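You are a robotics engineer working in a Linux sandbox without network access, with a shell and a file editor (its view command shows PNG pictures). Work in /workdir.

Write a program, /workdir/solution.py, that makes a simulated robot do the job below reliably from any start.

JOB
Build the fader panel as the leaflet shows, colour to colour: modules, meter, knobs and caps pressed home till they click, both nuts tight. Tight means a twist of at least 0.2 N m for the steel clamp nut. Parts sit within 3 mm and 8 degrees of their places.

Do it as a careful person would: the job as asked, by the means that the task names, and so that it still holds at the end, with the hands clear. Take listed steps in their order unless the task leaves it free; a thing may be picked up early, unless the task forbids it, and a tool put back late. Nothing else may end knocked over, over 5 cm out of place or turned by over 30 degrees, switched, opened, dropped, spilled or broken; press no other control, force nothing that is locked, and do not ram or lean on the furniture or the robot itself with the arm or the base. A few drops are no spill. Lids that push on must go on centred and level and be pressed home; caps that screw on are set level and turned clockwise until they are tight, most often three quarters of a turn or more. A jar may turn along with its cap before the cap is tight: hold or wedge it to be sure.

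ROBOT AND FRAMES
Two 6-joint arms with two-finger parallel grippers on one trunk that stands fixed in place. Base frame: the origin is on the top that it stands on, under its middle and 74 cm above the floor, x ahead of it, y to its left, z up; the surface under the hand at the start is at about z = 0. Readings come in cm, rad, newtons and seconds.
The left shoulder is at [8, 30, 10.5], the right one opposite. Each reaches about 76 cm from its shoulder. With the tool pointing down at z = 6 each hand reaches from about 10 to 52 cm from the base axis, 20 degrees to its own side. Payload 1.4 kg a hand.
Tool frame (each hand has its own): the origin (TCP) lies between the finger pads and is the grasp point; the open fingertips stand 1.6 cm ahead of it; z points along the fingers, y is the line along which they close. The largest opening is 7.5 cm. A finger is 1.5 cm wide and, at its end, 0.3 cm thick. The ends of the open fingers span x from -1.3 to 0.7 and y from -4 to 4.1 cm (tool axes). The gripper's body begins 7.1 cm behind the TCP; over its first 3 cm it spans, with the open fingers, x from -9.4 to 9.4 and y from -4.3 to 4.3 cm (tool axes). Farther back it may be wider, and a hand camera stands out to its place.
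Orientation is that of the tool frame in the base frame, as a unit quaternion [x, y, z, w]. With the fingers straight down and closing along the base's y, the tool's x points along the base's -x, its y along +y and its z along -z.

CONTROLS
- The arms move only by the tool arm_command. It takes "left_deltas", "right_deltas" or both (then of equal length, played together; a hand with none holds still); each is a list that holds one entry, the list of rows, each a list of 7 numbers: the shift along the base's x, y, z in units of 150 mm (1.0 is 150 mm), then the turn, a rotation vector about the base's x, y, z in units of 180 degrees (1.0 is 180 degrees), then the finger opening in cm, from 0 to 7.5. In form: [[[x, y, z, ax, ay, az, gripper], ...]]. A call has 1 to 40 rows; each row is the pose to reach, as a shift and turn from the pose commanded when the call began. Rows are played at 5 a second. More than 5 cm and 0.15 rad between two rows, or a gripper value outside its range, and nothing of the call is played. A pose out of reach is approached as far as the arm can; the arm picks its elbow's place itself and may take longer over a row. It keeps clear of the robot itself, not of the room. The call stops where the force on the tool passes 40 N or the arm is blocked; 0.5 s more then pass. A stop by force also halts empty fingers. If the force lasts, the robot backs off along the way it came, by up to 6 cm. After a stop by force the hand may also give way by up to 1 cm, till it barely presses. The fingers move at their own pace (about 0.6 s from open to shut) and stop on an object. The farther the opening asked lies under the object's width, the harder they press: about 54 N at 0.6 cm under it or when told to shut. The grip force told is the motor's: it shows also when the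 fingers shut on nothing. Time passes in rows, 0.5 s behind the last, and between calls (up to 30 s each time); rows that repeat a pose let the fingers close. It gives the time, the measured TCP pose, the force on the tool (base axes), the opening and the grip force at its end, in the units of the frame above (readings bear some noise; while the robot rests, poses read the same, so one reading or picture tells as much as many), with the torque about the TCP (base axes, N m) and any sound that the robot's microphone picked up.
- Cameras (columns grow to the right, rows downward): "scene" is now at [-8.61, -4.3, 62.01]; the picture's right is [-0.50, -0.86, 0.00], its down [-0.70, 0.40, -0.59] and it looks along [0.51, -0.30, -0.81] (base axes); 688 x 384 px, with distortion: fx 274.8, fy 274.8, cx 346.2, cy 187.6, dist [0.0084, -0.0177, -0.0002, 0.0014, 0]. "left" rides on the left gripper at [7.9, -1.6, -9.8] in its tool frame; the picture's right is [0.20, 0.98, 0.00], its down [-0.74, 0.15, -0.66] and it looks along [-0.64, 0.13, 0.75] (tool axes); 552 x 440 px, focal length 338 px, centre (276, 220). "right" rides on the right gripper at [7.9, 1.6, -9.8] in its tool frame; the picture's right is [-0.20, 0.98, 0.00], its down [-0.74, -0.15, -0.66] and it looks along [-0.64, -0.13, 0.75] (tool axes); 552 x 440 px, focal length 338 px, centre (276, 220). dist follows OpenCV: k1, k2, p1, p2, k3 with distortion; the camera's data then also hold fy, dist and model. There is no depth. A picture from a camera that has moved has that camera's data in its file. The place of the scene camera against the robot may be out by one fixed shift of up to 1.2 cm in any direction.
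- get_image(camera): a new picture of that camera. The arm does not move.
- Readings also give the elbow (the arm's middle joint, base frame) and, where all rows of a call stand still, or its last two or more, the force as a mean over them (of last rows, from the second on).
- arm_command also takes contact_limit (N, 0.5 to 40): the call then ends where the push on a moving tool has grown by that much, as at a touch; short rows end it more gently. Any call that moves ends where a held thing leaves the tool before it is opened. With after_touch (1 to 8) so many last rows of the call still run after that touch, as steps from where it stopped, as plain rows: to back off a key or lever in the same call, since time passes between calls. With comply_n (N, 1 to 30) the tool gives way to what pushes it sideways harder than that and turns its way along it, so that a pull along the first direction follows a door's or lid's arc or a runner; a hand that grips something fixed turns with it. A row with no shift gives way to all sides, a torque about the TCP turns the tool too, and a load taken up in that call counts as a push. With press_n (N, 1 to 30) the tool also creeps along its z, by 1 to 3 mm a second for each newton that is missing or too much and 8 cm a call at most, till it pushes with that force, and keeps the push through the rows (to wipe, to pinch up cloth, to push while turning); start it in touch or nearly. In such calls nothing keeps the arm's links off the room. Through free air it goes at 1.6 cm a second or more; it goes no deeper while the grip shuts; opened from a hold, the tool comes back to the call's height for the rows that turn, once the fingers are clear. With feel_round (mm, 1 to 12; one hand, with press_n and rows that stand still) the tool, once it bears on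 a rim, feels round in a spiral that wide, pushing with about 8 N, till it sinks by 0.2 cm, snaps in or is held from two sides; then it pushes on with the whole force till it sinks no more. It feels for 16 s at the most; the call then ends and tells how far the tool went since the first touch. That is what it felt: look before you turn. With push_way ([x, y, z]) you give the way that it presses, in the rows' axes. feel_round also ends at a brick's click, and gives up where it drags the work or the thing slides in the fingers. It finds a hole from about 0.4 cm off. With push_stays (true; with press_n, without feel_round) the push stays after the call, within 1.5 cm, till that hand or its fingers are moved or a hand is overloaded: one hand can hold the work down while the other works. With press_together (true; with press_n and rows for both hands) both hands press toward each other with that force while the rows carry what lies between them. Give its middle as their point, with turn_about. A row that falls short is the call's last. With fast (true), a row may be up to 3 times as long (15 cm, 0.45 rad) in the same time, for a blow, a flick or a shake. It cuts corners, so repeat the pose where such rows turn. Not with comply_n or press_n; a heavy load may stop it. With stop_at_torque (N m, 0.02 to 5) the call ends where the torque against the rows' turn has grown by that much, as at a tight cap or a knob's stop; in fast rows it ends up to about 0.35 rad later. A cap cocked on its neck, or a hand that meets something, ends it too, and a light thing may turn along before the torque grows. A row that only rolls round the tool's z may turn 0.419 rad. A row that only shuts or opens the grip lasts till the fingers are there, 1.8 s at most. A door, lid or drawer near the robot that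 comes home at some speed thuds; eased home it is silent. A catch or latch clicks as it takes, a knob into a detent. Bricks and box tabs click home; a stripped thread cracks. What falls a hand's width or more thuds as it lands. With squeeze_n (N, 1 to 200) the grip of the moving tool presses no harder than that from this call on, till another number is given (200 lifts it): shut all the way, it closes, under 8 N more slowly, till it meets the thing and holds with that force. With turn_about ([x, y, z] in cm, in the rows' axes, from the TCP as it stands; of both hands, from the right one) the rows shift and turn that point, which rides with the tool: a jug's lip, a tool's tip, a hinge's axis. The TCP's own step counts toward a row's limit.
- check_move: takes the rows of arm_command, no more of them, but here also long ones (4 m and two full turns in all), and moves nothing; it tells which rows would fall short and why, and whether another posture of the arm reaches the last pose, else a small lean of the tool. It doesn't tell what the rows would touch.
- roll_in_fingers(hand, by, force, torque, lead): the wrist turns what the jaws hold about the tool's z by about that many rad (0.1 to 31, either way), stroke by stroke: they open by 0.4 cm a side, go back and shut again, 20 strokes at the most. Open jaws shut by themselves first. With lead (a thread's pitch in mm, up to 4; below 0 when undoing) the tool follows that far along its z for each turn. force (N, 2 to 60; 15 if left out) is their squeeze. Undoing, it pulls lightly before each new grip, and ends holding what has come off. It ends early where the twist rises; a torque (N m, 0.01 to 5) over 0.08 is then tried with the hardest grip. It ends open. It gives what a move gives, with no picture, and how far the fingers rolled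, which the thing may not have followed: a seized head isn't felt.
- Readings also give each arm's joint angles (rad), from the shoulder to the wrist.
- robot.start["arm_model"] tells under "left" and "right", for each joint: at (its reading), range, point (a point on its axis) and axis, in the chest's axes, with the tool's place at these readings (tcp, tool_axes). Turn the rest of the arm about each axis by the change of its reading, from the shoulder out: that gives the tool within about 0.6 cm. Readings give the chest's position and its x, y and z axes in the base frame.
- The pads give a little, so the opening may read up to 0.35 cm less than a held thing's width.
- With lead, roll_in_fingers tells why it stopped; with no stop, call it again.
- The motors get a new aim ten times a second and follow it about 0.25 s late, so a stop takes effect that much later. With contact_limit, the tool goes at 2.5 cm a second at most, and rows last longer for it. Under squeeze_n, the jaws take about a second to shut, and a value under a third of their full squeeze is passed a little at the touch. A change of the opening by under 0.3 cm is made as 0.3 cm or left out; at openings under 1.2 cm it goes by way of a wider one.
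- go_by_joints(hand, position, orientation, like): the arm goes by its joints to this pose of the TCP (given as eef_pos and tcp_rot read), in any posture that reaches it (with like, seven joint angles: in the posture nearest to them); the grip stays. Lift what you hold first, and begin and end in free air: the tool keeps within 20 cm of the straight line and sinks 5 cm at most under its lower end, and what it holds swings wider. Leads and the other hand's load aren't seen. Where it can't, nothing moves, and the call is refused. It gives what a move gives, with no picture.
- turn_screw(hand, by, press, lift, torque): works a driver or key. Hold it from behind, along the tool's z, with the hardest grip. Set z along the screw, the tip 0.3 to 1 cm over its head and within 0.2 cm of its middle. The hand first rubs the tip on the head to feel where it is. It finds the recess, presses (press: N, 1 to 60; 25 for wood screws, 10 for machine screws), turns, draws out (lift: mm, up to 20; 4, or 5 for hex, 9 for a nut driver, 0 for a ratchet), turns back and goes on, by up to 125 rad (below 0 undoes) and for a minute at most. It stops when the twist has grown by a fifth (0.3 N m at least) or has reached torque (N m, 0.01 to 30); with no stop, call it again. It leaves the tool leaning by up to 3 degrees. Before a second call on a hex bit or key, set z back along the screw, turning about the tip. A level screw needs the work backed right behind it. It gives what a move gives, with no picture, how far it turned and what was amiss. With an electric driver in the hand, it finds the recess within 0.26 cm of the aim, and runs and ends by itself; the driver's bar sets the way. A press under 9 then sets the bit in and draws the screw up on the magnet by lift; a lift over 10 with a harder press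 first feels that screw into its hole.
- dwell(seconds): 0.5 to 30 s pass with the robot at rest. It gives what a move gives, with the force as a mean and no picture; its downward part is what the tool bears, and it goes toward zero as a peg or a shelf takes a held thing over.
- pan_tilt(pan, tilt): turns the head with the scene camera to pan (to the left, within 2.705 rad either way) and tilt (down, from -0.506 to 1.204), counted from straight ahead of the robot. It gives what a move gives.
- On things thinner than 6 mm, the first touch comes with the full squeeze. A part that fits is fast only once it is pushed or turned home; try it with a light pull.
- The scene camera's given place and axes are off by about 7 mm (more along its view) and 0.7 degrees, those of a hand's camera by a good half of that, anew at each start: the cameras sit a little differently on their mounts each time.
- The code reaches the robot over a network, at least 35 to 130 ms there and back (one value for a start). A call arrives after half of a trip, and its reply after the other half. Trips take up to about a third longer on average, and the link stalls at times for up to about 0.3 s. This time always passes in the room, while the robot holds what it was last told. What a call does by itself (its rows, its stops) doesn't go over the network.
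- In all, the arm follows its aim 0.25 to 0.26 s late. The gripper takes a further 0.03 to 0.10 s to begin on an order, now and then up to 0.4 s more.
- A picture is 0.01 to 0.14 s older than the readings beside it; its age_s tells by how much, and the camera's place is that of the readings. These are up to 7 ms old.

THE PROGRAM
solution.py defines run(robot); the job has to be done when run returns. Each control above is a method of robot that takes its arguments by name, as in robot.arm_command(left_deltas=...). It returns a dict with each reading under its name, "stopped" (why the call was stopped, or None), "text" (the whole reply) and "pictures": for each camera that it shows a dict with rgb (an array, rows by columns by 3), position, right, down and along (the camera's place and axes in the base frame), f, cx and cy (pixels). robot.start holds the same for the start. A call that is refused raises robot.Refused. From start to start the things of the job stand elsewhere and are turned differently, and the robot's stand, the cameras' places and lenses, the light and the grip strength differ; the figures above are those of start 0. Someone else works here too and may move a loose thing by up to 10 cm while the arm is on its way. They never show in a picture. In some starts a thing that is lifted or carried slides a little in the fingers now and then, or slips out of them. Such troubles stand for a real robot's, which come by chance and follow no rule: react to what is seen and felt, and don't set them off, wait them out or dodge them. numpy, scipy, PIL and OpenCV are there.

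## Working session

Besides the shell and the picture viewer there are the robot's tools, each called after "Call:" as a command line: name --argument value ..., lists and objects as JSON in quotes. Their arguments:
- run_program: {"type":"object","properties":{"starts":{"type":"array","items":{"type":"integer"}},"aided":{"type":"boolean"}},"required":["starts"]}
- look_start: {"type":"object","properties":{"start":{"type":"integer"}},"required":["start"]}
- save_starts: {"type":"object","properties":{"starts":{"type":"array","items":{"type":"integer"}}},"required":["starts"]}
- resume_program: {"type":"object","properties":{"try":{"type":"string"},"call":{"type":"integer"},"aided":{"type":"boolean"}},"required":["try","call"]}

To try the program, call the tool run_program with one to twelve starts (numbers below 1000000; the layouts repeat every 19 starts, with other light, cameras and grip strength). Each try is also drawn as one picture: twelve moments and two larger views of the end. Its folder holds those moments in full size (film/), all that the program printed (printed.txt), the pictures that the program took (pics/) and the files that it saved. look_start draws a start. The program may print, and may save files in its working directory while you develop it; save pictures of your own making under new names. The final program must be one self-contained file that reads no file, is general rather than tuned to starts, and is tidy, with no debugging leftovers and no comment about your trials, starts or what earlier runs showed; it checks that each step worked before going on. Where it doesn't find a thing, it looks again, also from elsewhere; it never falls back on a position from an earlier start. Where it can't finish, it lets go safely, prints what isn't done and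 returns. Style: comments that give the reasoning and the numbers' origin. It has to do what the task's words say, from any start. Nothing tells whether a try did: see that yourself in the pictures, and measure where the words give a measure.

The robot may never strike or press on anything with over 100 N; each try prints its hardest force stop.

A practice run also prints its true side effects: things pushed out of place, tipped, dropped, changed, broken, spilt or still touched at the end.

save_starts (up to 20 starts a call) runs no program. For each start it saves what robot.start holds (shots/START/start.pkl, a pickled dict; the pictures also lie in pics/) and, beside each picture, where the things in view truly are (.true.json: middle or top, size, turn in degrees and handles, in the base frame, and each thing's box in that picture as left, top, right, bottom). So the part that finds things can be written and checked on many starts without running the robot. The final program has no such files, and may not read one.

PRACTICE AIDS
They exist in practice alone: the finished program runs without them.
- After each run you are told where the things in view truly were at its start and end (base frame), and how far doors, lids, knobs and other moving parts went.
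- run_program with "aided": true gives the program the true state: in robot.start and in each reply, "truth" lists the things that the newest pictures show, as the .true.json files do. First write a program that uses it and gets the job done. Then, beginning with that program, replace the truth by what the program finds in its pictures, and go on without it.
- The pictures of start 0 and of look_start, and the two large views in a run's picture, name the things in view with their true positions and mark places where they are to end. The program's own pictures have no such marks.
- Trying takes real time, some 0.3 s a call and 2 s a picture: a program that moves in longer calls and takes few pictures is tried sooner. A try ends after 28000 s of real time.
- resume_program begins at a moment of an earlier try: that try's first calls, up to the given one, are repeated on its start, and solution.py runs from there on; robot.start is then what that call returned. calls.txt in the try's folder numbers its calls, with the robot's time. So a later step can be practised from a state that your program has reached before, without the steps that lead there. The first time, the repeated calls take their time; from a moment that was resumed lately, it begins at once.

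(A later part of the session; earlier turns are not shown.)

```bash
cd /workdir && cat src/b_vision.py
```

```text
from a_geometry import *

# ---------------------------------------------------------------------------
# Edge models, and fitting them to a picture.
# ---------------------------------------------------------------------------

# Across an edge, towards a face of such a colour, this mix of R, G and B grows.
# The mix for blue is nought for the duller blue of the mat.
KEYS = {None: (0, 0, 0), "light": (1, 1, 1), "dark": (-1, -1, -1),
        "red": (1, -0.6, -0.4), "yellow": (0.6, 0.4, -1), "green": (-0.6, 1, -0.4),
        "blue": (-0.2, -1, 0.9)}


class Solid:
    """A convex body, which hides what is behind it and is in the fingers' way."""

    def __init__(self, corners, planes=None):
        self.corners = np.asarray(corners, float)
        if planes is None:
            planes = np.unique(ConvexHull(self.corners).equations.round(5), axis=0)
        self.planes = planes

    def moved(self, T):
        return Solid(apply(T, self.corners), self.planes @ inverse(T))

    def clearance(self, points):
        """A lower bound of the points' distance from the body; below 0 inside it."""
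        return (points @ self.planes[:, :3].T + self.planes[:, 3]).max(axis=-1)


def box_solid(low, high):
    planes = np.c_[np.r_[np.eye(3), -np.eye(3)], np.r_[-np.asarray(high, float), low]]
    return Solid(list(itertools.product(*zip(low, high))), planes)


class Shape:
    """Points along the edges of a rigid thing, its solids, and its paint: (corners, colour).

    Each point has its edge's direction, the normals of the two faces that meet
    there, a radius (a rounded edge is seen that far out from the point), the way
    into the first face, and colour keys for when the edge is an outline or a crease.
    """

    FIELDS = ("point", "along", "face1", "face2", "inward", "radius", "outline_key",
              "crease_key", "weight")
    VECTORS = ("along", "face1", "face2", "inward")

    def __init__(self, step=0.4):
        self.step = step
        self.solids, self.paint = [], []
        for name in self.FIELDS:
            setattr(self, name, np.zeros(0 if name in ("radius", "weight") else (0, 3)))

    def add(self, point, along, face1, face2, inward, radius=0.0, outline=None, crease=None,
            weight=1.0):
        n = len(point)
        # The points of one edge share their errors, so a long edge counts less per point.
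        values = (point, along, face1, face2, inward, radius, KEYS[outline], KEYS[crease],
                  weight / np.sqrt(n))
        for name, value in zip(self.FIELDS, values):
            old = getattr(self, name)
            setattr(self, name, np.concatenate([old, np.broadcast_to(value, (n,) + old.shape[1:])]))

    def line(self, a, b, face1, face2, inward=None, **style):
        a, b = np.asarray(a, float), np.asarray(b, float)
        n = max(2, int(np.linalg.norm(b - a) / self.step + 0.437))
        share = (np.arange(n) + 1.0) / (n + 1)
        inward = -np.asarray(face2, float) if inward is None else inward
        self.add(a + share[:, None] * (b - a), unit(b - a), face1, face2, inward, **style)

    def rectangle(self, x0, x1, y0, y1, z):
        """The sides of a level rectangle, each with its outward normal."""
        return [((x0, y0, z), (x0, y1, z), -EX), ((x1, y0, z), (x1, y1, z), EX),
                ((x0, y0, z), (x1, y0, z), -EY), ((x0, y1, z), (x1, y1, z), EY)]

    def box(self, x0, x1, y0, y1, z0, z1, colour=None, crease=None, round_by=0.0, edges="tsb",
            weight=1.0):
        """A block; edges tells which count: top, sides (the upright ones), bottom."""
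        self.solids.append(box_solid((x0, y0, z0), (x1, y1, z1)))
        self.paint.append((self.solids[-1].corners, colour))
        r = round_by
        x0, x1, y0, y1 = x0 + r, x1 - r, y0 + r, y1 - r
        style = dict(radius=r, outline=colour, weight=weight)
        for letter, z, up in (("t", z1 - r, EZ), ("b", z0 + r, -EZ)):
            if letter in edges:
                for a, b, out in self.rectangle(x0, x1, y0, y1, z):
                    self.line(a, b, up, out, crease=crease if letter == "t" else None, **style)
        if "s" in edges:
            for (x, nx), (y, ny) in itertools.product(((x0, -EX), (x1, EX)), ((y0, -EY), (y1, EY))):
                self.line((x, y, z0 + r), (x, y, z1 - r), nx, ny, **style)

    def patch(self, x0, x1, y0, y1, z, colour, up=EZ, weight=1.0):
        """A rectangle printed on a level face."""
        self.paint.append((np.array(list(itertools.product((x0, x1), (y0, y1), (z,)))), colour))
        for a, b, out in self.rectangle(x0, x1, y0, y1, z):
            self.line(a, b, up, up, inward=-out, crease=colour, weight=weight)

    def pocket(self, x0, x1, y0, y1, z):
        """The rim of a recess, whose walls are darker than the face round it."""
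        for a, b, out in self.rectangle(x0, x1, y0, y1, z):
            self.line(a, b, EZ, -out, outline="light", crease="light")

    def round_points(self, x, y, z, radius):
        n = max(12, 4 * int(2 * np.pi * radius / self.step / 4 + 0.437))
        angle = np.arange(n) * 2 * np.pi / n
        out = np.c_[np.cos(angle), np.sin(angle), np.zeros(n)]
        return (x, y, z) + radius * out, np.cross(EZ, out), out

    def ring(self, x, y, z, radius, up=EZ, weight=1.0, **style):
        """The rim of a round end."""
        point, along, out = self.round_points(x, y, z, radius)
        self.add(point, along, up, out, -out, weight=2 * weight, **style)

    def disc(self, x, y, z, radius, colour, up=EZ, weight=1.0):
        """A round mark or hole on a level face."""
        point, along, out = self.round_points(x, y, z, radius)
        self.add(point, along, up, up, -out, crease=colour, weight=2 * weight)

    def shaft(self, x, y, z0, z1, radius, colour=None, weight=1.0):
        """The side of a cylinder, which is seen as two outlines."""
        for side in (1, -1):
            self.line((x, y, z0), (x, y, z1), np.zeros(3), np.zeros(3), radius=side * radius,
                      outline=colour, weight=weight)
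        angle = np.arange(12) * np.pi / 6
        self.solids.append(Solid([(x + radius * np.cos(a), y + radius * np.sin(a), z)
                                  for a in angle for z in (z0, z1)]))
        self.paint.append((self.solids[-1].corners, colour))

    def moved(self, T):
        out = Shape(self.step)
        for name in self.FIELDS:
            value = getattr(self, name)
            setattr(out, name, value @ T[:3, :3].T if name in self.VECTORS else value)
        out.point = apply(T, self.point)
        out.solids = [solid.moved(T) for solid in self.solids]
        out.paint = [(apply(T, corners), colour) for corners, colour in self.paint]
        return out

    @classmethod
    def joined(cls, shapes):
        out = cls()
        for name in cls.FIELDS:
            setattr(out, name, np.concatenate([getattr(s, name) for s in shapes]))
        out.solids = [solid for s in shapes for solid in s.solids]
        out.paint = [coat for s in shapes for coat in s.paint]
        return out


def hidden(points, solids, grow):
    """Which points (camera frame) lie behind one of the solids, each grown by grow."""
    if not solids or not len(points):
        return np.zeros(len(points), bool)
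    planes = np.concatenate([s.planes for s in solids]).astype(np.float32)
    first = np.cumsum([0] + [len(s.planes) for s in solids[:-1]])
    rate = planes[:, :3] @ points.T.astype(np.float32)
    rate[np.abs(rate) < 1e-6] = 1e-6
    share = (grow - planes[:, 3:]) / rate
    enter = np.maximum.reduceat(np.where(rate < 0, share, 0), first)
    leave = np.minimum.reduceat(np.where(rate > 0, share, 1), first)
    return (enter < leave).any(axis=0)


class Picture:
    """An image with its lens. blockers are solids in the camera's frame, such as the fingers."""

    def __init__(self, data, name="scene"):
        self.name, self.rgb = name, np.asarray(data["rgb"], np.uint8)
        self.height, self.width = self.rgb.shape[:2]
        self.focal = np.array([data["f"], data.get("fy", data["f"])], float)
        self.centre = np.array([data["cx"], data["cy"]]) - 0.5
        self.dist = np.asarray(data["dist"], float) if "dist" in data else None
        axes = np.c_[data["right"], data["down"], data["along"]]
        self.given = pose(data["position"], Rotation.from_matrix(axes).as_matrix())
        self.camera = self.given
        self.blockers = []
        grey = self.soft.mean(axis=2)
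        self.grain = max(0.15, 1.5 * float(np.median(np.abs(np.diff(grey, axis=1)))))

    @property
    @functools.lru_cache(maxsize=3)
    def soft(self):
        return cv2.GaussianBlur(self.rgb.astype(np.float32), (0, 0), 0.7)

    @property
    @functools.lru_cache(maxsize=1)
    def edge_field(self):
        """Strength and direction of the edges, as the cosine and sine of twice their normal's angle."""
        dx, dy = (cv2.Sobel(self.soft, cv2.CV_32F, *order, scale=0.25) for order in ((1, 0), (0, 1)))
        xx, xy, yy = (dx * dx).sum(2), (dx * dy).sum(2), (dy * dy).sum(2)
        clear = 4 * (2.5 * self.grain + 0.025 * self.soft.mean(axis=2)) ** 2
        return cv2.GaussianBlur(np.dstack([xx - yy, 2 * xy]) / (xx + yy + clear)[..., None], (0, 0), 1.3)

    def project(self, points):
        xy = points[..., :2] / np.maximum(points[..., 2:], 0.5)
        if self.dist is not None:
            k1, k2, p1, p2, k3 = self.dist
            x, y = xy[..., 0], xy[..., 1]
            r2 = np.minimum(x * x + y * y, 3.0)
            bulge = 1 + r2 * (k1 + r2 * (k2 + r2 * k3))
            xy = np.stack([x * bulge + 2 * p1 * x * y + p2 * (r2 + 2 * x * x),
                           y * bulge + p1 * (r2 + 2 * y * y) + 2 * p2 * x * y], axis=-1)
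        return xy * self.focal + self.centre

    def pixel(self, points):
        """Where points of the base frame appear."""
        return self.project(apply(inverse(self.camera), points))

    def on_level(self, pixel, z):
        """The points at height z (base frame) that pixels show."""
        xy = (np.asarray(pixel, float) - self.centre) / self.focal
        if self.dist is not None:
            xy = cv2.undistortPoints(xy.reshape(-1, 1, 2), np.eye(3), self.dist).reshape(xy.shape)
        ray = xy @ self.camera[:3, :2].T + self.camera[:3, 2]
        return self.camera[:3, 3] + ray * (np.asarray(z)[..., None] - self.camera[2, 3]) / np.minimum(ray[..., 2:], -1e-3)

    def inside(self, uv, border=3):
        return ((uv >= border) & (uv <= (self.width - 1 - border, self.height - 1 - border))).all(-1)

    def shows(self, points, solids=(), grow=0.1):
        """Which points (base frame) are in view, hidden neither by blockers nor by these solids."""
        back = inverse(self.camera)
        local = apply(back, points)
        seen = (local[:, 2] > 2) & self.inside(self.project(local))
        seen[seen] = ~hidden(local[seen], self.blockers + [s.moved(back) for s in solids], grow)
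        return seen

    def sample(self, uv, image=None):
        """Colours, or the values of another image, at an array (n, m, 2) of places."""
        image = self.soft if image is None else image
        return cv2.remap(image, uv.astype(np.float32), None, cv2.INTER_LINEAR,
                         borderMode=cv2.BORDER_REPLICATE)


class Edges:
    """The edge points of a shape that a picture shows when the shape is at T (camera frame)."""

    def __init__(self, picture, shape, T, blockers=(), anywhere=False):
        R = T[:3, :3].T
        point, along = apply(T, shape.point), shape.along @ R
        face1, face2, inward = shape.face1 @ R, shape.face2 @ R, shape.inward @ R
        sight = unit(point)
        seen1, seen2 = -(face1 * sight).sum(1), -(face2 * sight).sum(1)
        across = unit(np.cross(along, sight))
        curved = ~shape.face1.any(axis=1)
        outline = curved | (seen1 * seen2 < 0)
        away = np.where(curved, np.sign(shape.radius), np.sign(((face1 + face2) * across).sum(1)))
        point = point + across * (away * np.abs(shape.radius) * outline)[:, None]
        inward = np.where(outline[:, None], -across * away[:, None], inward)
        # A face seen edge-on brings two edges too close together to tell apart.
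        keep = curved | (np.maximum(seen1, seen2) > 0.15)
        keep &= outline | ((shape.radius == 0) & (np.minimum(seen1, seen2) > 0.12))
        keep &= (point[:, 2] > 2) & (np.abs((along * sight).sum(1)) < 0.97)
        if not anywhere:
            keep &= picture.inside(picture.project(point))
        index = np.flatnonzero(keep)
        near = point[index] - 0.05 * sight[index]
        covered = hidden(near, [s.moved(T) for s in shape.solids], -0.02)
        covered |= hidden(near - 0.25 * sight[index], list(blockers), 0.08)
        covered |= hidden(point[index], picture.blockers, 0.09)
        self.index = index = index[~covered]
        self.point, self.weight, self.outline = point[index], shape.weight[index], outline[index]
        self.uv = picture.project(self.point)
        self.tangent = unit(picture.project(self.point + 0.01 * along[index]) - self.uv)
        normal = self.tangent[:, ::-1] * (1, -1)
        into = picture.project(self.point + 0.01 * inward[index]) - self.uv
        self.normal = normal * np.where((normal * into).sum(1) < 0, -1, 1)[:, None]
        self.key = unit(np.where(self.outline[:, None], shape.outline_key[index],
                                 shape.crease_key[index]))
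        # How far each point moves across its edge, in pixels, for a small motion of the shape.
        depth = self.point[:, 2:]
        scaled = self.normal * picture.focal
        pull = np.c_[scaled, -(scaled * self.point[:, :2] / depth).sum(1)] / depth
        self.motion = np.c_[pull, np.cross(self.point, pull)]

    def __len__(self):
        return len(self.index)

    def profiles(self, picture, reach):
        """Edge strength (0 to 1) and raw contrast at half-pixel steps across each edge."""
        steps = np.arange(-2 * reach - 1, 2 * reach + 2) * 0.5
        places = self.uv[:, None] + steps[None, :, None] * self.normal[:, None]
        colour = sum(picture.sample(places + k * self.tangent[:, None]) for k in (-1.5, 0, 1.5)) / 3
        change = colour[:, 2:] - colour[:, :-2]
        contrast = np.linalg.norm(change, axis=2)
        keyed = np.einsum("nsc,nc->ns", change, self.key)
        contrast[(keyed < 0.1 * contrast) & self.key.any(axis=1)[:, None]] = 0
        contrast[~picture.inside(places[:, 1:-1], 1)] = 0
        # What counts as a clear edge scales with the grain and with the brightness there.
        clear = 2.5 * picture.grain + 0.025 * colour[:, 1:-1].mean(axis=2)
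        return steps[1:-1], contrast ** 2 / (contrast ** 2 + 2 * clear ** 2), contrast

    def match(self, picture, doubt):
        """Offset of the likeliest edge from each point, and its strength."""
        doubt = np.broadcast_to(doubt, len(self))
        steps, strength, contrast = self.profiles(picture, int(min(12, 2 + 2.5 * doubt.max())))
        peak = np.zeros_like(contrast, bool)
        peak[:, 1:-1] = (contrast[:, 1:-1] > contrast[:, :-2]) & (contrast[:, 1:-1] >= contrast[:, 2:])
        merit = peak * strength * contrast ** 0.5 * np.exp(-0.5 * (steps / doubt[:, None]) ** 2)
        best = np.clip(merit.argmax(axis=1), 1, len(steps) - 2)
        row = np.arange(len(self))
        a, b, c = (contrast[row, best + k] for k in (-1, 0, 1))
        offset = steps[best] + np.clip(0.25 * (c - a) / np.maximum(2 * b - a - c, 1e-6), -0.25, 0.25)
        return offset, strength[row, best] * peak[row, best]


def root(covariance):
    values, vectors = np.linalg.eigh(covariance)
    return vectors * np.sqrt(np.maximum(values, 1e-14))


class Fit:
    """A shape's pose T in the camera's frame, from its edges and a prior (T0, covariance).

    support is the share of the visible edge points that found an edge where the fit
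    puts them, count their number; information tells what the picture alone fixes.
    """

    NOISE = 0.35  # px: error of one whole edge

    def __init__(self, picture, shape, T0, covariance, blockers=(), start=None, search=True):
        self.T, self.covariance = T0 if start is None else start, covariance
        self.support, self.count, self.information = 0.0, 0, np.zeros((6, 6))
        S = root(covariance)
        z = np.zeros(6) if start is None else np.linalg.solve(S, six_of(start @ inverse(T0)))
        doubts = (1.5, 1.0, 0.8, 0.8) if search else (2.5, 1.5, 1.0, 0.8, 0.8)
        for round_ in range(2 * search + len(doubts)):
            edges = Edges(picture, shape, self.T, blockers)
            if len(edges) < 6:
                return
            J = edges.motion @ S
            if round_ < 2 * search:
                step = self.search(picture, edges, J, z, 1.0 if round_ == 0 else 0.4)
            else:
                doubt = doubts[round_ - 2 * search]
                offset, strength = edges.match(picture, doubt)
                step = np.zeros(6)
                for _ in range(4):
                    miss = (offset - J @ step) / (0.7 * doubt)
                    w = edges.weight * strength / (1 + miss ** 2) ** 2 / self.NOISE ** 2
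                    H = J.T @ (w[:, None] * J) + np.eye(6)
                    step = np.linalg.solve(H, J.T @ (w * offset) - z)
            z = z + step
            self.T = small_pose(S @ step) @ self.T
        self.covariance = S @ np.linalg.solve(H, S.T)
        self.information = edges.motion.T @ (w[:, None] * edges.motion)
        self.strain = float(np.linalg.norm(z))
        self.edges, self.found = edges, strength * (np.abs(offset - J @ step) < 1.0)
        self.count = len(edges)
        self.support = float(np.average(self.found, weights=edges.weight))

    @staticmethod
    def search(picture, edges, J, z, width):
        """The step that puts most points on edges: a random search that narrows down."""
        pick = np.unique(np.linspace(0, len(edges) - 1, 400).astype(int))
        size = width * np.linalg.norm(J, axis=1)
        reach = int(np.clip(3 * np.percentile(size, 80) + 2, 3, 45))
        strength = edges.profiles(picture, reach)[1][pick]
        J, weight, row = J[pick], edges.weight[pick] * len(edges) / len(pick), np.arange(len(pick))
        random = np.random.default_rng(0)
        best, steps = np.zeros((1, 6)), random.normal(size=(1500, 6)) * width
        # Directions in which the points move much are narrowed first.
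        gain, axes = np.linalg.eigh(J.T @ J / len(J))
        for blur in np.geomspace(max(0.8, reach / 7), 0.6, 5):
            table = cv2.GaussianBlur(strength, (2 * int(5 * blur) + 1, 1), 2 * blur, sigmaY=0.1,
                                     borderType=cv2.BORDER_CONSTANT) * np.sqrt(max(1, blur))
            steps = np.r_[best, steps]
            at = np.clip(np.rint(2 * (steps @ J.T + reach)).astype(int), 0, 4 * reach)
            score = table[row, at] @ weight - 0.25 * ((steps + z) ** 2).sum(1)
            best = steps[np.argsort(-score)[:12]]
            jitter = np.minimum(0.5 * width, 0.6 * blur / np.sqrt(gain + 1e-9))
            steps = np.repeat(best, 50, axis=0) + (random.normal(size=(600, 6)) * jitter) @ axes.T
        return best[0]


def best_fit(picture, shape, T0, covariance, blockers=(), tries=6, enough=0.7):
    """Fit() from several starts, for a prior so wide that it may lock on the wrong edges."""
    random, S = np.random.default_rng(1), root(covariance)
    best = Fit(picture, shape, T0, covariance, blockers)
    for _ in range(tries - 1):
        if best.support >= enough:
            break
        fit = Fit(picture, shape, T0, covariance, blockers, start=small_pose(S @ random.normal(size=6)) @ T0)
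        best = max(best, fit, key=lambda f: f.support * min(f.count, 60))
    return best
```

```bash
cd /workdir && cat dev/drive.py dev/base.py dev/build.py dev/sum.py dev/v.py dev/stub.py; ls runs/037_start24; grep -n "=====" runs/037_start24/dev.txt | tail -12
```

```text
import sys; sys.path[:0]=['/workdir/dev','/workdir/src']
from j_job import *
import base, pickle, traceback, json, copyreg, os
np.set_printoptions(precision=2,suppress=True,linewidth=200,legacy='1.25')
def extra(r): return [l for l in r['text'].split('\n') if not l.startswith(('left_','right_','left joints','right joints','chest','head ','time','stops so far','stopped in'))]
KINDS={k.name:k for k in (MODULE,METER,BAR,NUT,KNOB,FADER,KEY)}
class P(pickle.Pickler):
    def persistent_id(s,o):
        if isinstance(o,Kind): return ('kind',o.name)
        if isinstance(o,Rec): return ('robot',)
        if isinstance(o,Picture): return ('pic',o.camera)
        if isinstance(o,(Shape,Fit)): return ('none',)
class U(pickle.Unpickler):
    def find_class(s,m,n): return super().find_class('j_job' if m=='i_job' else m,n)
    def persistent_load(s,p): return KINDS[p[1]] if p[0]=='kind' else s.robot if p[0]=='robot' else None
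def load_snap(path,R=None):
    u=U(open(path,'rb')); u.robot=R; job=u.load(); B=job.bench; B.frame=CONSOLE.moved(B.console)
    for t in B.things: t.shape=t.kind.shapes[t.colour]; t.views=[]
    for t in B.things:
        if t.seated and t.kind is not NUT: t.pose[2,3]=t.kind.seat
    B.rebuild()
    if not hasattr(job.planner,'failed'): job.planner.failed=[]
    for s in getattr(job,'nuts',[]): s.turns=getattr(s,'turns',0)
    for a in job.arms:
        if a.load: a.load.thing.shape=a.load.thing.kind.shapes[a.load.thing.colour]
    if not hasattr(job,'done'):
        job.farther={}; job.nuts=[]; job.tight=False; job.done=set()
        for a in job.arms: a.clicks=0; del a.model.sightings[12:]
        for st in STEPS:
            for p in st:
                if any(t.seated and t.kind is p[0] and t.colour==p[1] for t in B.things): job.done.add(p)
    return job
class Rec:
    def __init__(s,robot,n=0): s.r=robot; s.start=robot.start; s.Refused=robot.Refused; s.n=n; s.truth={}; s.t=0; base.REC=s
    def snapshot(s,job,name):
        keep=[a.reply for a in job.arms]
        for a in job.arms: a.reply={k:v for k,v in a.reply.items() if k!='pictures'}
        with open(f'snap_{s.n}.pkl','wb') as f: P(f).dump(job)
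        say('=====',name,'cpu',round(time.process_time()))
        if name==open('/workdir/dev/stop.txt').read().strip(): raise Trouble('dev stop')
    def __getattr__(s,name):
        f=getattr(s.r,name)
        def g(**kw):
            s.n+=1; r=f(**kw); s.t=r.get('time_s',s.t)
            for t in r.get('truth') or []: s.truth[t['name']]=t
            if name not in('get_image','check_move') and (extra(r) or r['stopped']): say('   !',name,r['stopped'],extra(r))
            return r
        return g
_look=Scout.look
def look(self,arm,*a,**k):
    p=_look(self,arm,*a,**k)
    with open('looks.pkl','ab') as f: pickle.dump(dict(n=self.robot.n,hand=arm.hand,camera=p.camera,mount=arm.model.mount,opening=arm.opening,anchored=p.anchored,console=self.bench.console,q=arm.q,force=arm.force,
        load=arm.load and (arm.load.thing.kind.name,arm.load.thing.colour,arm.load.hold,arm.load.usual),things=[(t.kind.name,t.colour,t.pose,t.seated,t.doubt) for t in self.bench.things]),f)
    return p
Scout.look=look
_cmd=Arm.command
def command(self,aims,free=True,**o):
    rec=dict(n=self.robot.n,hand=self.hand,aim0=self.aim.copy(),q0=self.q.copy(),side0=self.side.copy(),aims=np.array(aims),free=free,known=self.aim_known,leads=self.leads.copy(),t0=self.robot.t,o=o)
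    r=_cmd(self,aims,free,**o); rec.update(q1=self.q.copy(),t1=self.robot.t,force=self.force,tau=self.chain.weight_torque(self.q),stopped=r['stopped'])
    with open('moves.pkl','ab') as f: pickle.dump(rec,f)
    return r
Arm.command=command
def run(robot):
    R=Rec(robot)
    if robot.start['time_s']<1: job=Job(R)
    else:
        run,n,*rest=open('/workdir/dev/resume.txt').read().split(); R.n=int(n); job=load_snap(f'/workdir/runs/{run}/snap_{n}.pkl',R)
        if rest:
            import importlib; Job.work=importlib.import_module(rest[0]).experiment
    try:
        try: job.work()
        except Trouble as t: say('STOPPED',t,traceback.format_exc()); print('STOPPED',t)
        job.withdraw()
        say('UNDONE',job.undone(),'cpu',round(time.process_time())); print('UNDONE',job.undone())
    except Exception: say(traceback.format_exc()); print(traceback.format_exc()[-600:])
import numpy as np, time, os, pickle
from scipy.spatial.transform import Rotation as Rot
DOWN = Rot.from_quat([0,1,0,0])
def ori(yaw, pitch=0, roll=0):
    return Rot.from_euler('z',yaw,degrees=True)*Rot.from_euler('y',-pitch,degrees=True)*Rot.from_euler('x',roll,degrees=True)*DOWN
class Bot:
    def __init__(s, robot):
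        s.r=robot; st=robot.start; s.last=st
        s.cmd={h:(np.array(st[h+'_eef_pos']),Rot.from_quat(st[h+'_tcp_rot'])) for h in ('left','right')}
        s.g={h:7.5 for h in s.cmd}
        s.log=[]
    def move(s,h,p,R=None,g=None,hold=2,step=3,**kw):
        p0,R0=s.cmd[h]
        if R is None: R=R0
        if g is not None: s.g[h]=g
        d=np.array(p,float)-p0; rv=(R*R0.inv()).as_rotvec()
        n=int(max(1,np.ceil(np.linalg.norm(d)/step),np.ceil(np.linalg.norm(rv)/0.13)))
        rows=[[float(v) for v in [*(d*k/n/15),*(rv*k/n/np.pi),s.g[h]]] for k in range(1,n+1)]
        rows+=[rows[-1]]*hold
        r=s.r.arm_command(**{h+'_deltas':[rows]},**kw); s.last=r
        s.cmd[h]=(np.array(p,float),R)
        e=np.array(r[h+'_eef_pos'])-p; er=np.degrees((Rot.from_quat(r[h+'_tcp_rot'])*R.inv()).as_rotvec())
        extra=[l for l in r['text'].split('\n') if not l.startswith(('left','right','chest','head','time'))]
        say(h,np.round(p,2),'err',e.round(2),er.round(1),'F',r[h+'_wrist_force'],'op',r[h+'_opening'],r['stopped'] or '',extra or '')
        return r
    def pic(s,c,tag=''):
        r=s.r.get_image(camera=c)
        s.log.append(dict(cam=c,tag=tag,pic=r['pictures'][c],read={k:v for k,v in s.last.items() if k not in('pictures',)},keys=list(r.keys()),truth=r.get('truth')))
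        return r
    def save(s):
        pickle.dump(dict(log=s.log,start={k:v for k,v in s.r.start.items()}),open('log.pkl','wb'))
REC=None
def say(*a):
    with open('dev.txt','a') as f: print(*([f'{REC.n} {REC.t:.0f}s'] if REC else []),*a,file=f)
def goto(b,K,h,p,R,**kw):
    """joint-space path, played as rows"""
    p0,R0=b.cmd[h]; q0,_=K.ik(p0,R0,np.array(b.last[h+'_joint angles'])[[0,1,3,4,5,6]].clip(K.rng[:,0]+.04,K.rng[:,1]-.04)); q1,e=K.ik(np.array(p,float),R)
    if e>.05: say('unreachable',p,e); return False
    n=int(np.clip(np.abs(q1-q0).sum()/0.1,2,36)); rows=[]
    for k in range(1,n+1):
        T=K.fk(q0+(q1-q0)*k/n); rows.append([float(v) for v in [*((T[:3,3]-p0)/15),*((Rot.from_matrix(T[:3,:3])*R0.inv()).as_rotvec()/np.pi),b.g[h]]])
    b.last=b.r.arm_command(**{h+'_deltas':[rows+[rows[-1]]*2]},fast=True); b.cmd[h]=(np.array(p,float),R)
    say(h,np.round(p,1),np.round(np.array(b.last[h+'_eef_pos'])-p,2),b.last['stopped'],[l for l in b.last['text'].split('\n') if not l.startswith(('left','right','chest','head','time'))]); return True
"""Concatenates src/*.py into one file: build.py [out]"""
import glob,re,sys,ast
head=open('/workdir/src/HEAD.txt').read()
parts=[]
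for f in sorted(glob.glob('/workdir/src/?_*.py')):
    lines=[l for l in open(f).read().split('\n') if not l.rstrip().endswith('# DEV') and not re.match(r'from ._\w+ import \*',l)]
    parts.append('\n'.join(lines).strip('\n'))
text=head+'\n'+'\n\n\n'.join(parts)+'\n'
text=text.replace('            self.survey()\n        for step','        self.survey()\n        for step')
ast.parse(text)
assert 'say(' not in text and 'DEV' not in text and 'snapshot' not in text
open(sys.argv[1] if len(sys.argv)>1 else '/workdir/built.py','w').write(text); print(len(text.split('\n')),'lines')
"""sum.py RUNPREFIX : one-paragraph summary of each try"""
import sys,glob,re
for d in sorted(glob.glob(f'/workdir/runs/{sys.argv[1]}*'),key=lambda d:int(d.split('start')[1])):
    try: L=open(d+'/dev.txt').read().split('\n')
    except OSError: continue
    n=lambda w: sum(w in l for l in L)
    print(d.split('/')[-1],'|',L[-2][:90],'| dips',n('## dip'),'confirm',n(' confirm'),'lay',n('lay down'),'aims',n('  aim'),'thud',n('thud'),'stops',n('stopped in row'),'short',n('out of reach'),'sweeps',n(' sweep'))
    if len(sys.argv)<3:
        part=''
        for l in L:
            if '=====' in l: part=l.split('=====')[1].split('cpu')[0]
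            if 'TROUBLE' in l or 'STOPPED' in l or 'Error' in l: print('     ',l[:130],'<',part)
"""v.py RUN n1,n2,.. [half scale cols] [o]  -> view/a.png ; crops round the TCP, turned upright; o = overlay"""
import sys,glob,json,pickle; sys.path[:0]=['/workdir/dev','/workdir/src']
from j_job import *
from mont import mont
from tools import draw
KINDS={k.name:k for k in (MODULE,METER,BAR,NUT,KNOB,FADER,KEY)}
def looks(run):
    out={}
    with open(f'/workdir/runs/{run}/looks.pkl','rb') as f:
        while True:
            try: l=pickle.load(f); out[l['n']]=l
            except EOFError: return out
@functools.lru_cache(None)
def files(run):
    ns=[int(l.split()[0]) for l in open(f'/workdir/runs/{run}/calls.txt') if 'get_image' in l]
    fs=sorted((f for f in glob.glob(f'/workdir/runs/{run}/pics/*.png') if '/000_' not in f),key=lambda f:int(f.split('/')[-1].split('_')[0]))
    return dict(zip(ns[::-1],fs[::-1]))
def picture(run,n,l=None):
    f=files(run)[n]; d=json.load(open(f[:-4]+'.json')); d['rgb']=cv2.imread(f)[...,::-1]
    p=Picture(d,f[:-4].split('_')[-1])
    if l: p.camera=l['camera']; p.blockers=[s.moved(inverse(l['mount'])) for s in gripper_solids(l['opening'])]
    return p
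if __name__=='__main__':
    run=sys.argv[1]; ns=[int(v) for v in sys.argv[2].split(',')]; h,s,cols=(int(sys.argv[3]),float(sys.argv[4]),int(sys.argv[5])) if len(sys.argv)>5 else (0,1,3)
    ov=sys.argv[-1]=='o'; L=looks(run); ims=[]
    for n in ns:
        l=L.get(n); p=picture(run,n,l); im=p.rgb[...,::-1]; im=np.clip((im/max(120,np.percentile(im,99)))**.7*255,0,255).astype(np.uint8)
        im=cv2.resize(im,None,fx=s,fy=s,interpolation=cv2.INTER_CUBIC)
        if ov and l:
            if l['load']: draw(p,KINDS[l['load'][0]].shapes[l['load'][1]],inverse(l['mount'])@l['load'][2],im,s=s)
            for k,c,T,seated,d in l['things']:
                if not seated: draw(p,KINDS[k].shapes[c],inverse(p.camera)@T,im,s=s,col=(255,0,255))
        if h: H=int(h*s); u,v=int(276*s),int(200*s); im=im[v-H:v+H,u-H:u+H]
        ims.append(cv2.rotate(im,cv2.ROTATE_180) if p.name!='scene' else im)
    mont(ims,'/workdir/view/a.png',cols,1,ns)
import os; os.environ['OPENBLAS_NUM_THREADS']='1'
import sys; sys.path[:0]=['/workdir/dev','/workdir/src']
from drive import run
calls.txt
dev.txt
film.png
looks.pkl
moves.pkl
printed.txt
snap_1207.pkl
snap_132.pkl
snap_166.pkl
snap_201.pkl
snap_235.pkl
snap_282.pkl
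snap_317.pkl
snap_368.pkl
snap_452.pkl
snap_98.pkl
solution.py
36:98 188s ===== red module cpu 23
58:132 227s ===== yellow module cpu 27
79:166 265s ===== blue module cpu 31
101:201 306s ===== green module cpu 33
123:235 351s ===== None meter cpu 37
154:282 412s ===== None clamp bar cpu 40
175:317 448s ===== None nut cpu 43
204:368 522s ===== screw cpu 48
248:452 644s ===== None nut cpu 50
540:1207 2161s ===== None nut cpu 205
```

```bash
cd /workdir && sed -n 175,310p runs/037_start24/dev.txt | cut -c1-230; cat runs/037_start24/printed.txt | head -30
```

```text
317 448s ===== None nut cpu 43
317 448s  plan nut [ 48.77 -39.87   1.65] 0 0.21 True ('right', True, 0.9, 6, 4.12)
320 455s    look right free 0.0 0
320 455s  plan nut [ 48.57 -39.62   1.75] 0 0.12 True ('right', True, 1.2, 6, 4.12)
324 466s    look right free 0.0 0
324 466s  plan nut [ 48.62 -39.53   1.77] 0 0.18 True ('right', True, 0.8, 6, 4.12)
327 471s  at pick [ 0.09 -0.06  0.04] [ 0.24 -0.22  0.98]
328 472s  gripped 2.46 2.52
331 474s    look right free 0.0 0 load 0.89 [0.08 0.01 1.02] [-0.14  0.21 -0.01]
332 479s    ! arm_command stopped in row 17 (right hand): the held thing left the tool; the commanded pose is now the measured one ['heard: thud']
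332 479s TROUBLE the nut has left the fingers
332 479s  plan nut [43.35 12.97  1.65] 0 0.31 True ('left', True, 0.1, 0, 4.12)
338 490s    look left free 0.44 10
338 490s  plan nut [43.21 12.86  1.67] 0 0.27 True ('left', True, 0.1, 0, 4.12)
340 493s     rest [  0.   0.   7. -16.   0.  -2.]
344 496s  at pick [ 0.05 -0.02  0.09] [1.1 0.1 0.6]
345 497s  gripped 2.46 2.52
348 499s    look left free 0.61 16 load 0.81 [ 0.03 -0.    1.06] [ 0.02  0.23 -0.  ]
352 510s    look left 0.68 658 1.5 [-0.02  0.04  0.04] [-0.    0.05  0.1 ] load 0.84 [-0.    0.01  1.11] [ 0.19  0.53 -0.  ]
352 510s   aim 3.6 1.02 [-0.15 -0.21] [1.02 0.61 0.12]
357 513s    look left 0.68 545 1.7 [0.01 0.07 0.05] [ 0.01 -0.01  0.11] load 0.9 [0.01 0.   1.09] [ 0.1   0.57 -0.  ]
357 513s   aim 0.8 0.3 [ 0.06 -0.01] [ 0.84 -1.03  2.21]
359 515s    look left 0.68 465 0.5 [0.05 0.02 0.11] [-0.05 -0.28  0.17] load 0.89 [ 0.06 -0.    1.03] [ 0.11  0.88 -0.  ]
359 515s  ## dip nut [ 0.06  0.07 -0.54] -0.54 [ 1.46 -1.04  2.53] [0.2 0.3 1. ] 0.0
362 517s    look left 0.68 456 0.6 [ 0.07 -0.    0.13] [ 0.03 -0.4  -0.07] load 0.83 [ 0.   -0.    1.08] [ 0.34  0.53 -0.  ]
362 517s  ## slid nut [0.01 0.03 0.03] 0.03 [ 0.51 -1.21 -0.71] [1.  1.  6.8]
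368 522s    look left 0.67 729 1.2 [0.03 0.01 0.03] [-0.07 -0.07  0.09]
368 522s  confirm nut 0.82 80 [-0.01 -0.02 -0.04] [0.46 0.15 0.06]
368 522s  ring left 18 6
368 522s ===== screw cpu 48
373 534s    look left 0.63 225 2.0 [ 0.03 -0.08 -0.03] [-0.03  0.   -0.09]
373 534s   nut 0.77 0.6 0.6 [-0.13  0.19  0.12]
376 541s   turn 17 [-0.16, 0.04, 0.05] [ 4.  -1.3  1.1] 2.37
379 545s     rest [-2.  0.  2.  3.  7. 78.]
381 546s    look left 0.67 224 2.0 [-0.04 -0.1  -0.02] [-0.05  0.07 -0.12]
381 546s   nut 0.74 0.6 0.57 [-0.1  -0.12  0.41]
383 552s   turn 17 [-0.02, 0.06, 0.05] [ 3.1 -2.7  1.2] 2.44
386 556s     rest [ 0.  0.  4.  0.  5. 42.]
388 557s    look left 0.63 221 1.7 [ 0.   -0.07 -0.04] [-0.03  0.01 -0.07]
388 557s   nut 0.76 0.55 0.54 [-0.03 -0.12  0.47]
390 564s   turn 17 [-0.02, 0.06, 0.12] [ 4.8 -2.9  0.9] 2.48
393 568s     rest [ 0.  0.  0.  5.  6. 78.]
395 569s    look left 0.68 222 1.2 [ 0.01 -0.05  0.03] [-0.07 -0.02 -0.02]
395 569s   nut 0.71 0.51 0.51 [-0.08 -0.13  0.55]
397 573s   turn 17 [-0.13, -0.06, 0.03] [ 3.5 -1.   2. ] 2.53
400 577s     rest [ 0.  0.  5.  3.  5. 77.]
402 578s    look left 0.67 227 0.9 [ 0.02  0.02 -0.02] [ 0.02  0.03 -0.01]
402 578s   nut 0.73 0.47 0.48 [-0.09 -0.09  0.52]
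404 582s   turn 17 [-0.09, -0.08, 0.04] [ 4.2 -1.2  1.3] 2.53
407 586s     rest [-2.  0.  0.  2.  3. 71.]
409 587s    look left 0.66 227 1.0 [-0.02 -0.04 -0.02] [-0.01  0.04 -0.07]
409 587s   nut 0.69 0.44 0.44 [-0.11 -0.18  0.56]
411 592s   turn 17 [-0.09, -0.06, 0.05] [ 4.9 -2.   1.4] 2.37
414 595s     rest [-2.  0.  4.  2.  7. 77.]
416 596s    look left 0.65 218 1.7 [-0.02 -0.06 -0.04] [ 0.    0.04 -0.1 ]
416 596s   nut 0.73 0.42 0.41 [-0.01 -0.17  0.49]
420 602s   turn 17 [-0.06, 0.0, 0.07] [ 3.9 -2.2  2. ] 2.44
423 606s     rest [ 0.  0.  0.  7.  5. 77.]
425 607s    look left 0.64 217 1.1 [-0.04 -0.02 -0.01] [ 0.01  0.06 -0.09]
425 607s   nut 0.56 0.36 0.37 [ 0.05 -0.16  0.8 ]
427 612s   turn 17 [-0.12, -0.05, 0.07] [ 4.2 -0.4 -0.3] 2.51
430 616s     rest [ 0.  0.  2.  0.  7. 78.]
432 617s    look left 0.64 214 0.6 [ 0.01 -0.02 -0.  ] [-0.02  0.   -0.02]
432 617s   nut 0.58 0.33 0.33 [ 0.12 -0.2   0.82]
434 621s   turn 17 [-0.14, -0.06, 0.03] [ 4.6 -1.8  0.7] 2.53
437 625s     rest [-2.  0.  0.  7.  6. 77.]
439 626s    look left 0.66 223 1.4 [ 0.01 -0.06  0.04] [-0.1  -0.06 -0.03]
439 626s   nut 0.54 0.3 0.3 [-0.05 -0.08  0.9 ]
441 630s   turn 17 [-0.05, -0.04, 0.05] [ 4.7 -2.1  1. ] 2.51
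444 634s     rest [ 2.  0.  4.  0.  8. 80.]
446 635s    look left 0.63 213 1.3 [ 0.   -0.04 -0.03] [-0.01  0.03 -0.05]
446 635s   nut 0.67 0.25 0.26 [ 0.14 -0.21  0.75]
448 640s   turn 17 [-0.08, -0.06, 0.03] [ 3.6 -3.5  0.9] 2.37
452 644s ===== None nut cpu 50
452 644s  inspect [ 49.14 -41.8    1.  ]
457 660s    look right free 0.0 0
457 660s  inspect [ 55.53 -35.     0.65]
460 667s    look right free 0.0 0
460 667s  plan nut [ 55.3  -34.56   0.65] 1 0.24 True ('right', True, 1.7, 12, 4.12)
463 677s    look right free 0.0 0
463 677s  plan nut [ 55.56 -34.34   0.39] 1 0.33 True ('right', True, 3.8, 12, 3.62)
468 682s  at pick [ 0.22 -0.05  0.33] [ 3.3 -1.8  1.6]
469 683s  gripped 2.3 2.52
471 685s    look right free 0.0 0 load 0.78 [0.03 0.01 1.72] [-0.5  -0.95  0.1 ]
474 694s    look right 0.73 208 0.8 [ 0.01 -0.   -0.01] [-0.01 -0.01  0.05] load 0.47 [0.04 0.03 1.63] [ 0.4   1.33 -0.14]
474 694s   aim 6.1 1.67 [-0.4   0.15] [-2.32  5.03  0.42]
476 697s     rest [  0.   0.   0. -24.   2.   0.]
481 700s    look right 0.74 198 1.6 [0.03 0.06 0.03] [ 0.1  -0.09  0.07] load 0.5 [0.07 0.02 1.62] [ 0.01  0.93 -0.03]
481 700s   aim 1.4 0.56 [0.04 0.08] [ 0.23 -0.83  0.43]
485 703s    look right 0.7 188 1.6 [ 0.01  0.06 -0.02] [ 0.06 -0.01  0.06] load 0.46 [0.08 0.02 1.6 ] [-0.12  0.77  0.01]
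485 703s   aim 0.4 0.44 [0.02 0.  ] [ 0.12 -0.99  1.36]
487 704s    look right 0.8 182 0.3 [-0.01  0.03 -0.  ] [0.24 0.06 0.23] load 0.47 [0.07 0.02 1.61] [-0.06  0.8  -0.01]
487 704s  ## dip nut [-0.04 -0.03 -0.85] -0.85 [-0.34  0.35  1.43] [-1.1 -1.  -0.5] 0.0
490 706s    look right 0.84 191 0.4 [0.1  0.02 0.03] [ 0.24 -0.15  0.11] load 0.57 [0.03 0.03 1.65] [ 0.35  1.16 -0.13]
490 706s  ## slid nut [-0.05 -0.02 -0.48] -0.48 [-0.57  0.77  0.22] [-0.7 -0.2  1.1]
496 711s    look right 0.68 194 0.8 [ 0.02 -0.01 -0.03] [ 0.    0.01 -0.02]
496 711s  confirm nut 0.55 76 [-0.06  0.   -0.81] [-0.08  0.68  0.04]
499 717s    look right 0.79 651 2.1 [-0.    0.01  0.07] [-0.03 -0.02  0.05]
499 717s  confirm nut 0.23 83 [-0.06  0.01  0.06] [ 0.19 -0.8   0.  ]
499 717s TROUBLE the nut hasn't stayed in its place
499 717s  plan nut [ 36.82 -12.88   6.05] 1 0.0 True ('right', True, 0.1, 1, 4.12)
502 722s    look right 0.78 632 2.0 [ 0.05  0.03 -0.05] [ 0.06 -0.   -0.04]
502 722s  inspect [ 36.82 -12.72   6.87]
505 726s    look right 0.7 460 2.7 [0.09 0.07 0.01] [ 0.13 -0.15 -0.03]
505 726s  inspect [ 36.82 -12.72   6.87]
508 731s    look right 0.69 396 1.2 [ 0.03 -0.01 -0.02] [-0.03 -0.04  0.03]
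508 731s  inspect [ 55.53 -35.     0.65]
511 740s    look right free 0.0 0
511 740s  inspect [ 49.14 -41.8    1.  ]
514 746s    look right free 0.0 0
514 746s  inspect [ 49.14 -41.8    1.  ]
517 752s    look right free 0.0 0
517 752s  inspect [36.89 -7.75  5.64]
520 759s    look right 0.84 560 1.7 [-0.02 -0.04 -0.  ] [-0.01  0.08 -0.12]
520 759s  inspect [36.89 -7.75  5.64]
523 765s    look right 0.79 646 1.2 [-0.02 -0.02  0.01] [-0.    0.03  0.06]
523 765s  inspect [43.42 12.85  1.65]
528 780s    wide
528 780s    look left 0.63 112 0.8 [0.12 0.05 0.46] [-0.11 -0.5   0.22]
528 780s  sweep 0 [ 36.82 -12.88   6.05]
534 796s    look right 0.83 564 1.2 [0.   0.01 0.04] [ 0.02 -0.05  0.06]
538 805s    look right 0.87 1376 1.3 [0.01 0.02 0.  ] [ 0.01  0.03 -0.07]
542 810s    look right 0.64 196 1.7 [0.05 0.01 0.07] [ 0.05 -0.15  0.04]
545 814s    look right 0.9 1071 2.0 [0.07 0.03 0.03] [ 0.05 -0.15 -0.06]
545 814s  sweep 1 [ 36.82 -12.88   6.05]
549 820s    look right free 0.0 0
552 827s    look right 0.89 744 1.6 [ 0.02  0.05 -0.01] [ 0.01 -0.07  0.07]
555 831s    look right 0.84 1219 0.9 [ 0.01  0.02 -0.02] [-0.03 -0.02 -0.01]
558 839s    look right 0.87 114 0.7 [-0.03  0.02  0.02] [ 0.04 -0.01  0.01]
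561 846s    look right 0.89 656 2.1 [0.   0.06 0.02] [ 0.17 -0.13  0.07]
564 852s    look right free 0.0 0
567 856s    look right free 0.0 0
570 861s    look right 0.83 261 2.0 [ 0.08  0.   -0.01] [-0.03 -0.16  0.03]
573 867s    look right 0.9 312 1.4 [ 0.03 -0.02  0.04] [ 0.02 -0.07 -0.05]
577 873s    look right 0.84 1133 1.5 [-0.02  0.03 -0.04] [-0.04  0.1  -0.01]
582 887s    look left free 0.0 0
STOPPED the leaflet's next step can't be begun
UNDONE ['nut', 'red knob', 'yellow knob', 'blue knob', 'green knob', 'red fader cap', 'yellow fader cap', 'blue fader cap', 'green fader cap', 'red keycap', 'yellow keycap', 'blue keycap', 'green keycap', 'tightening the nuts']
```

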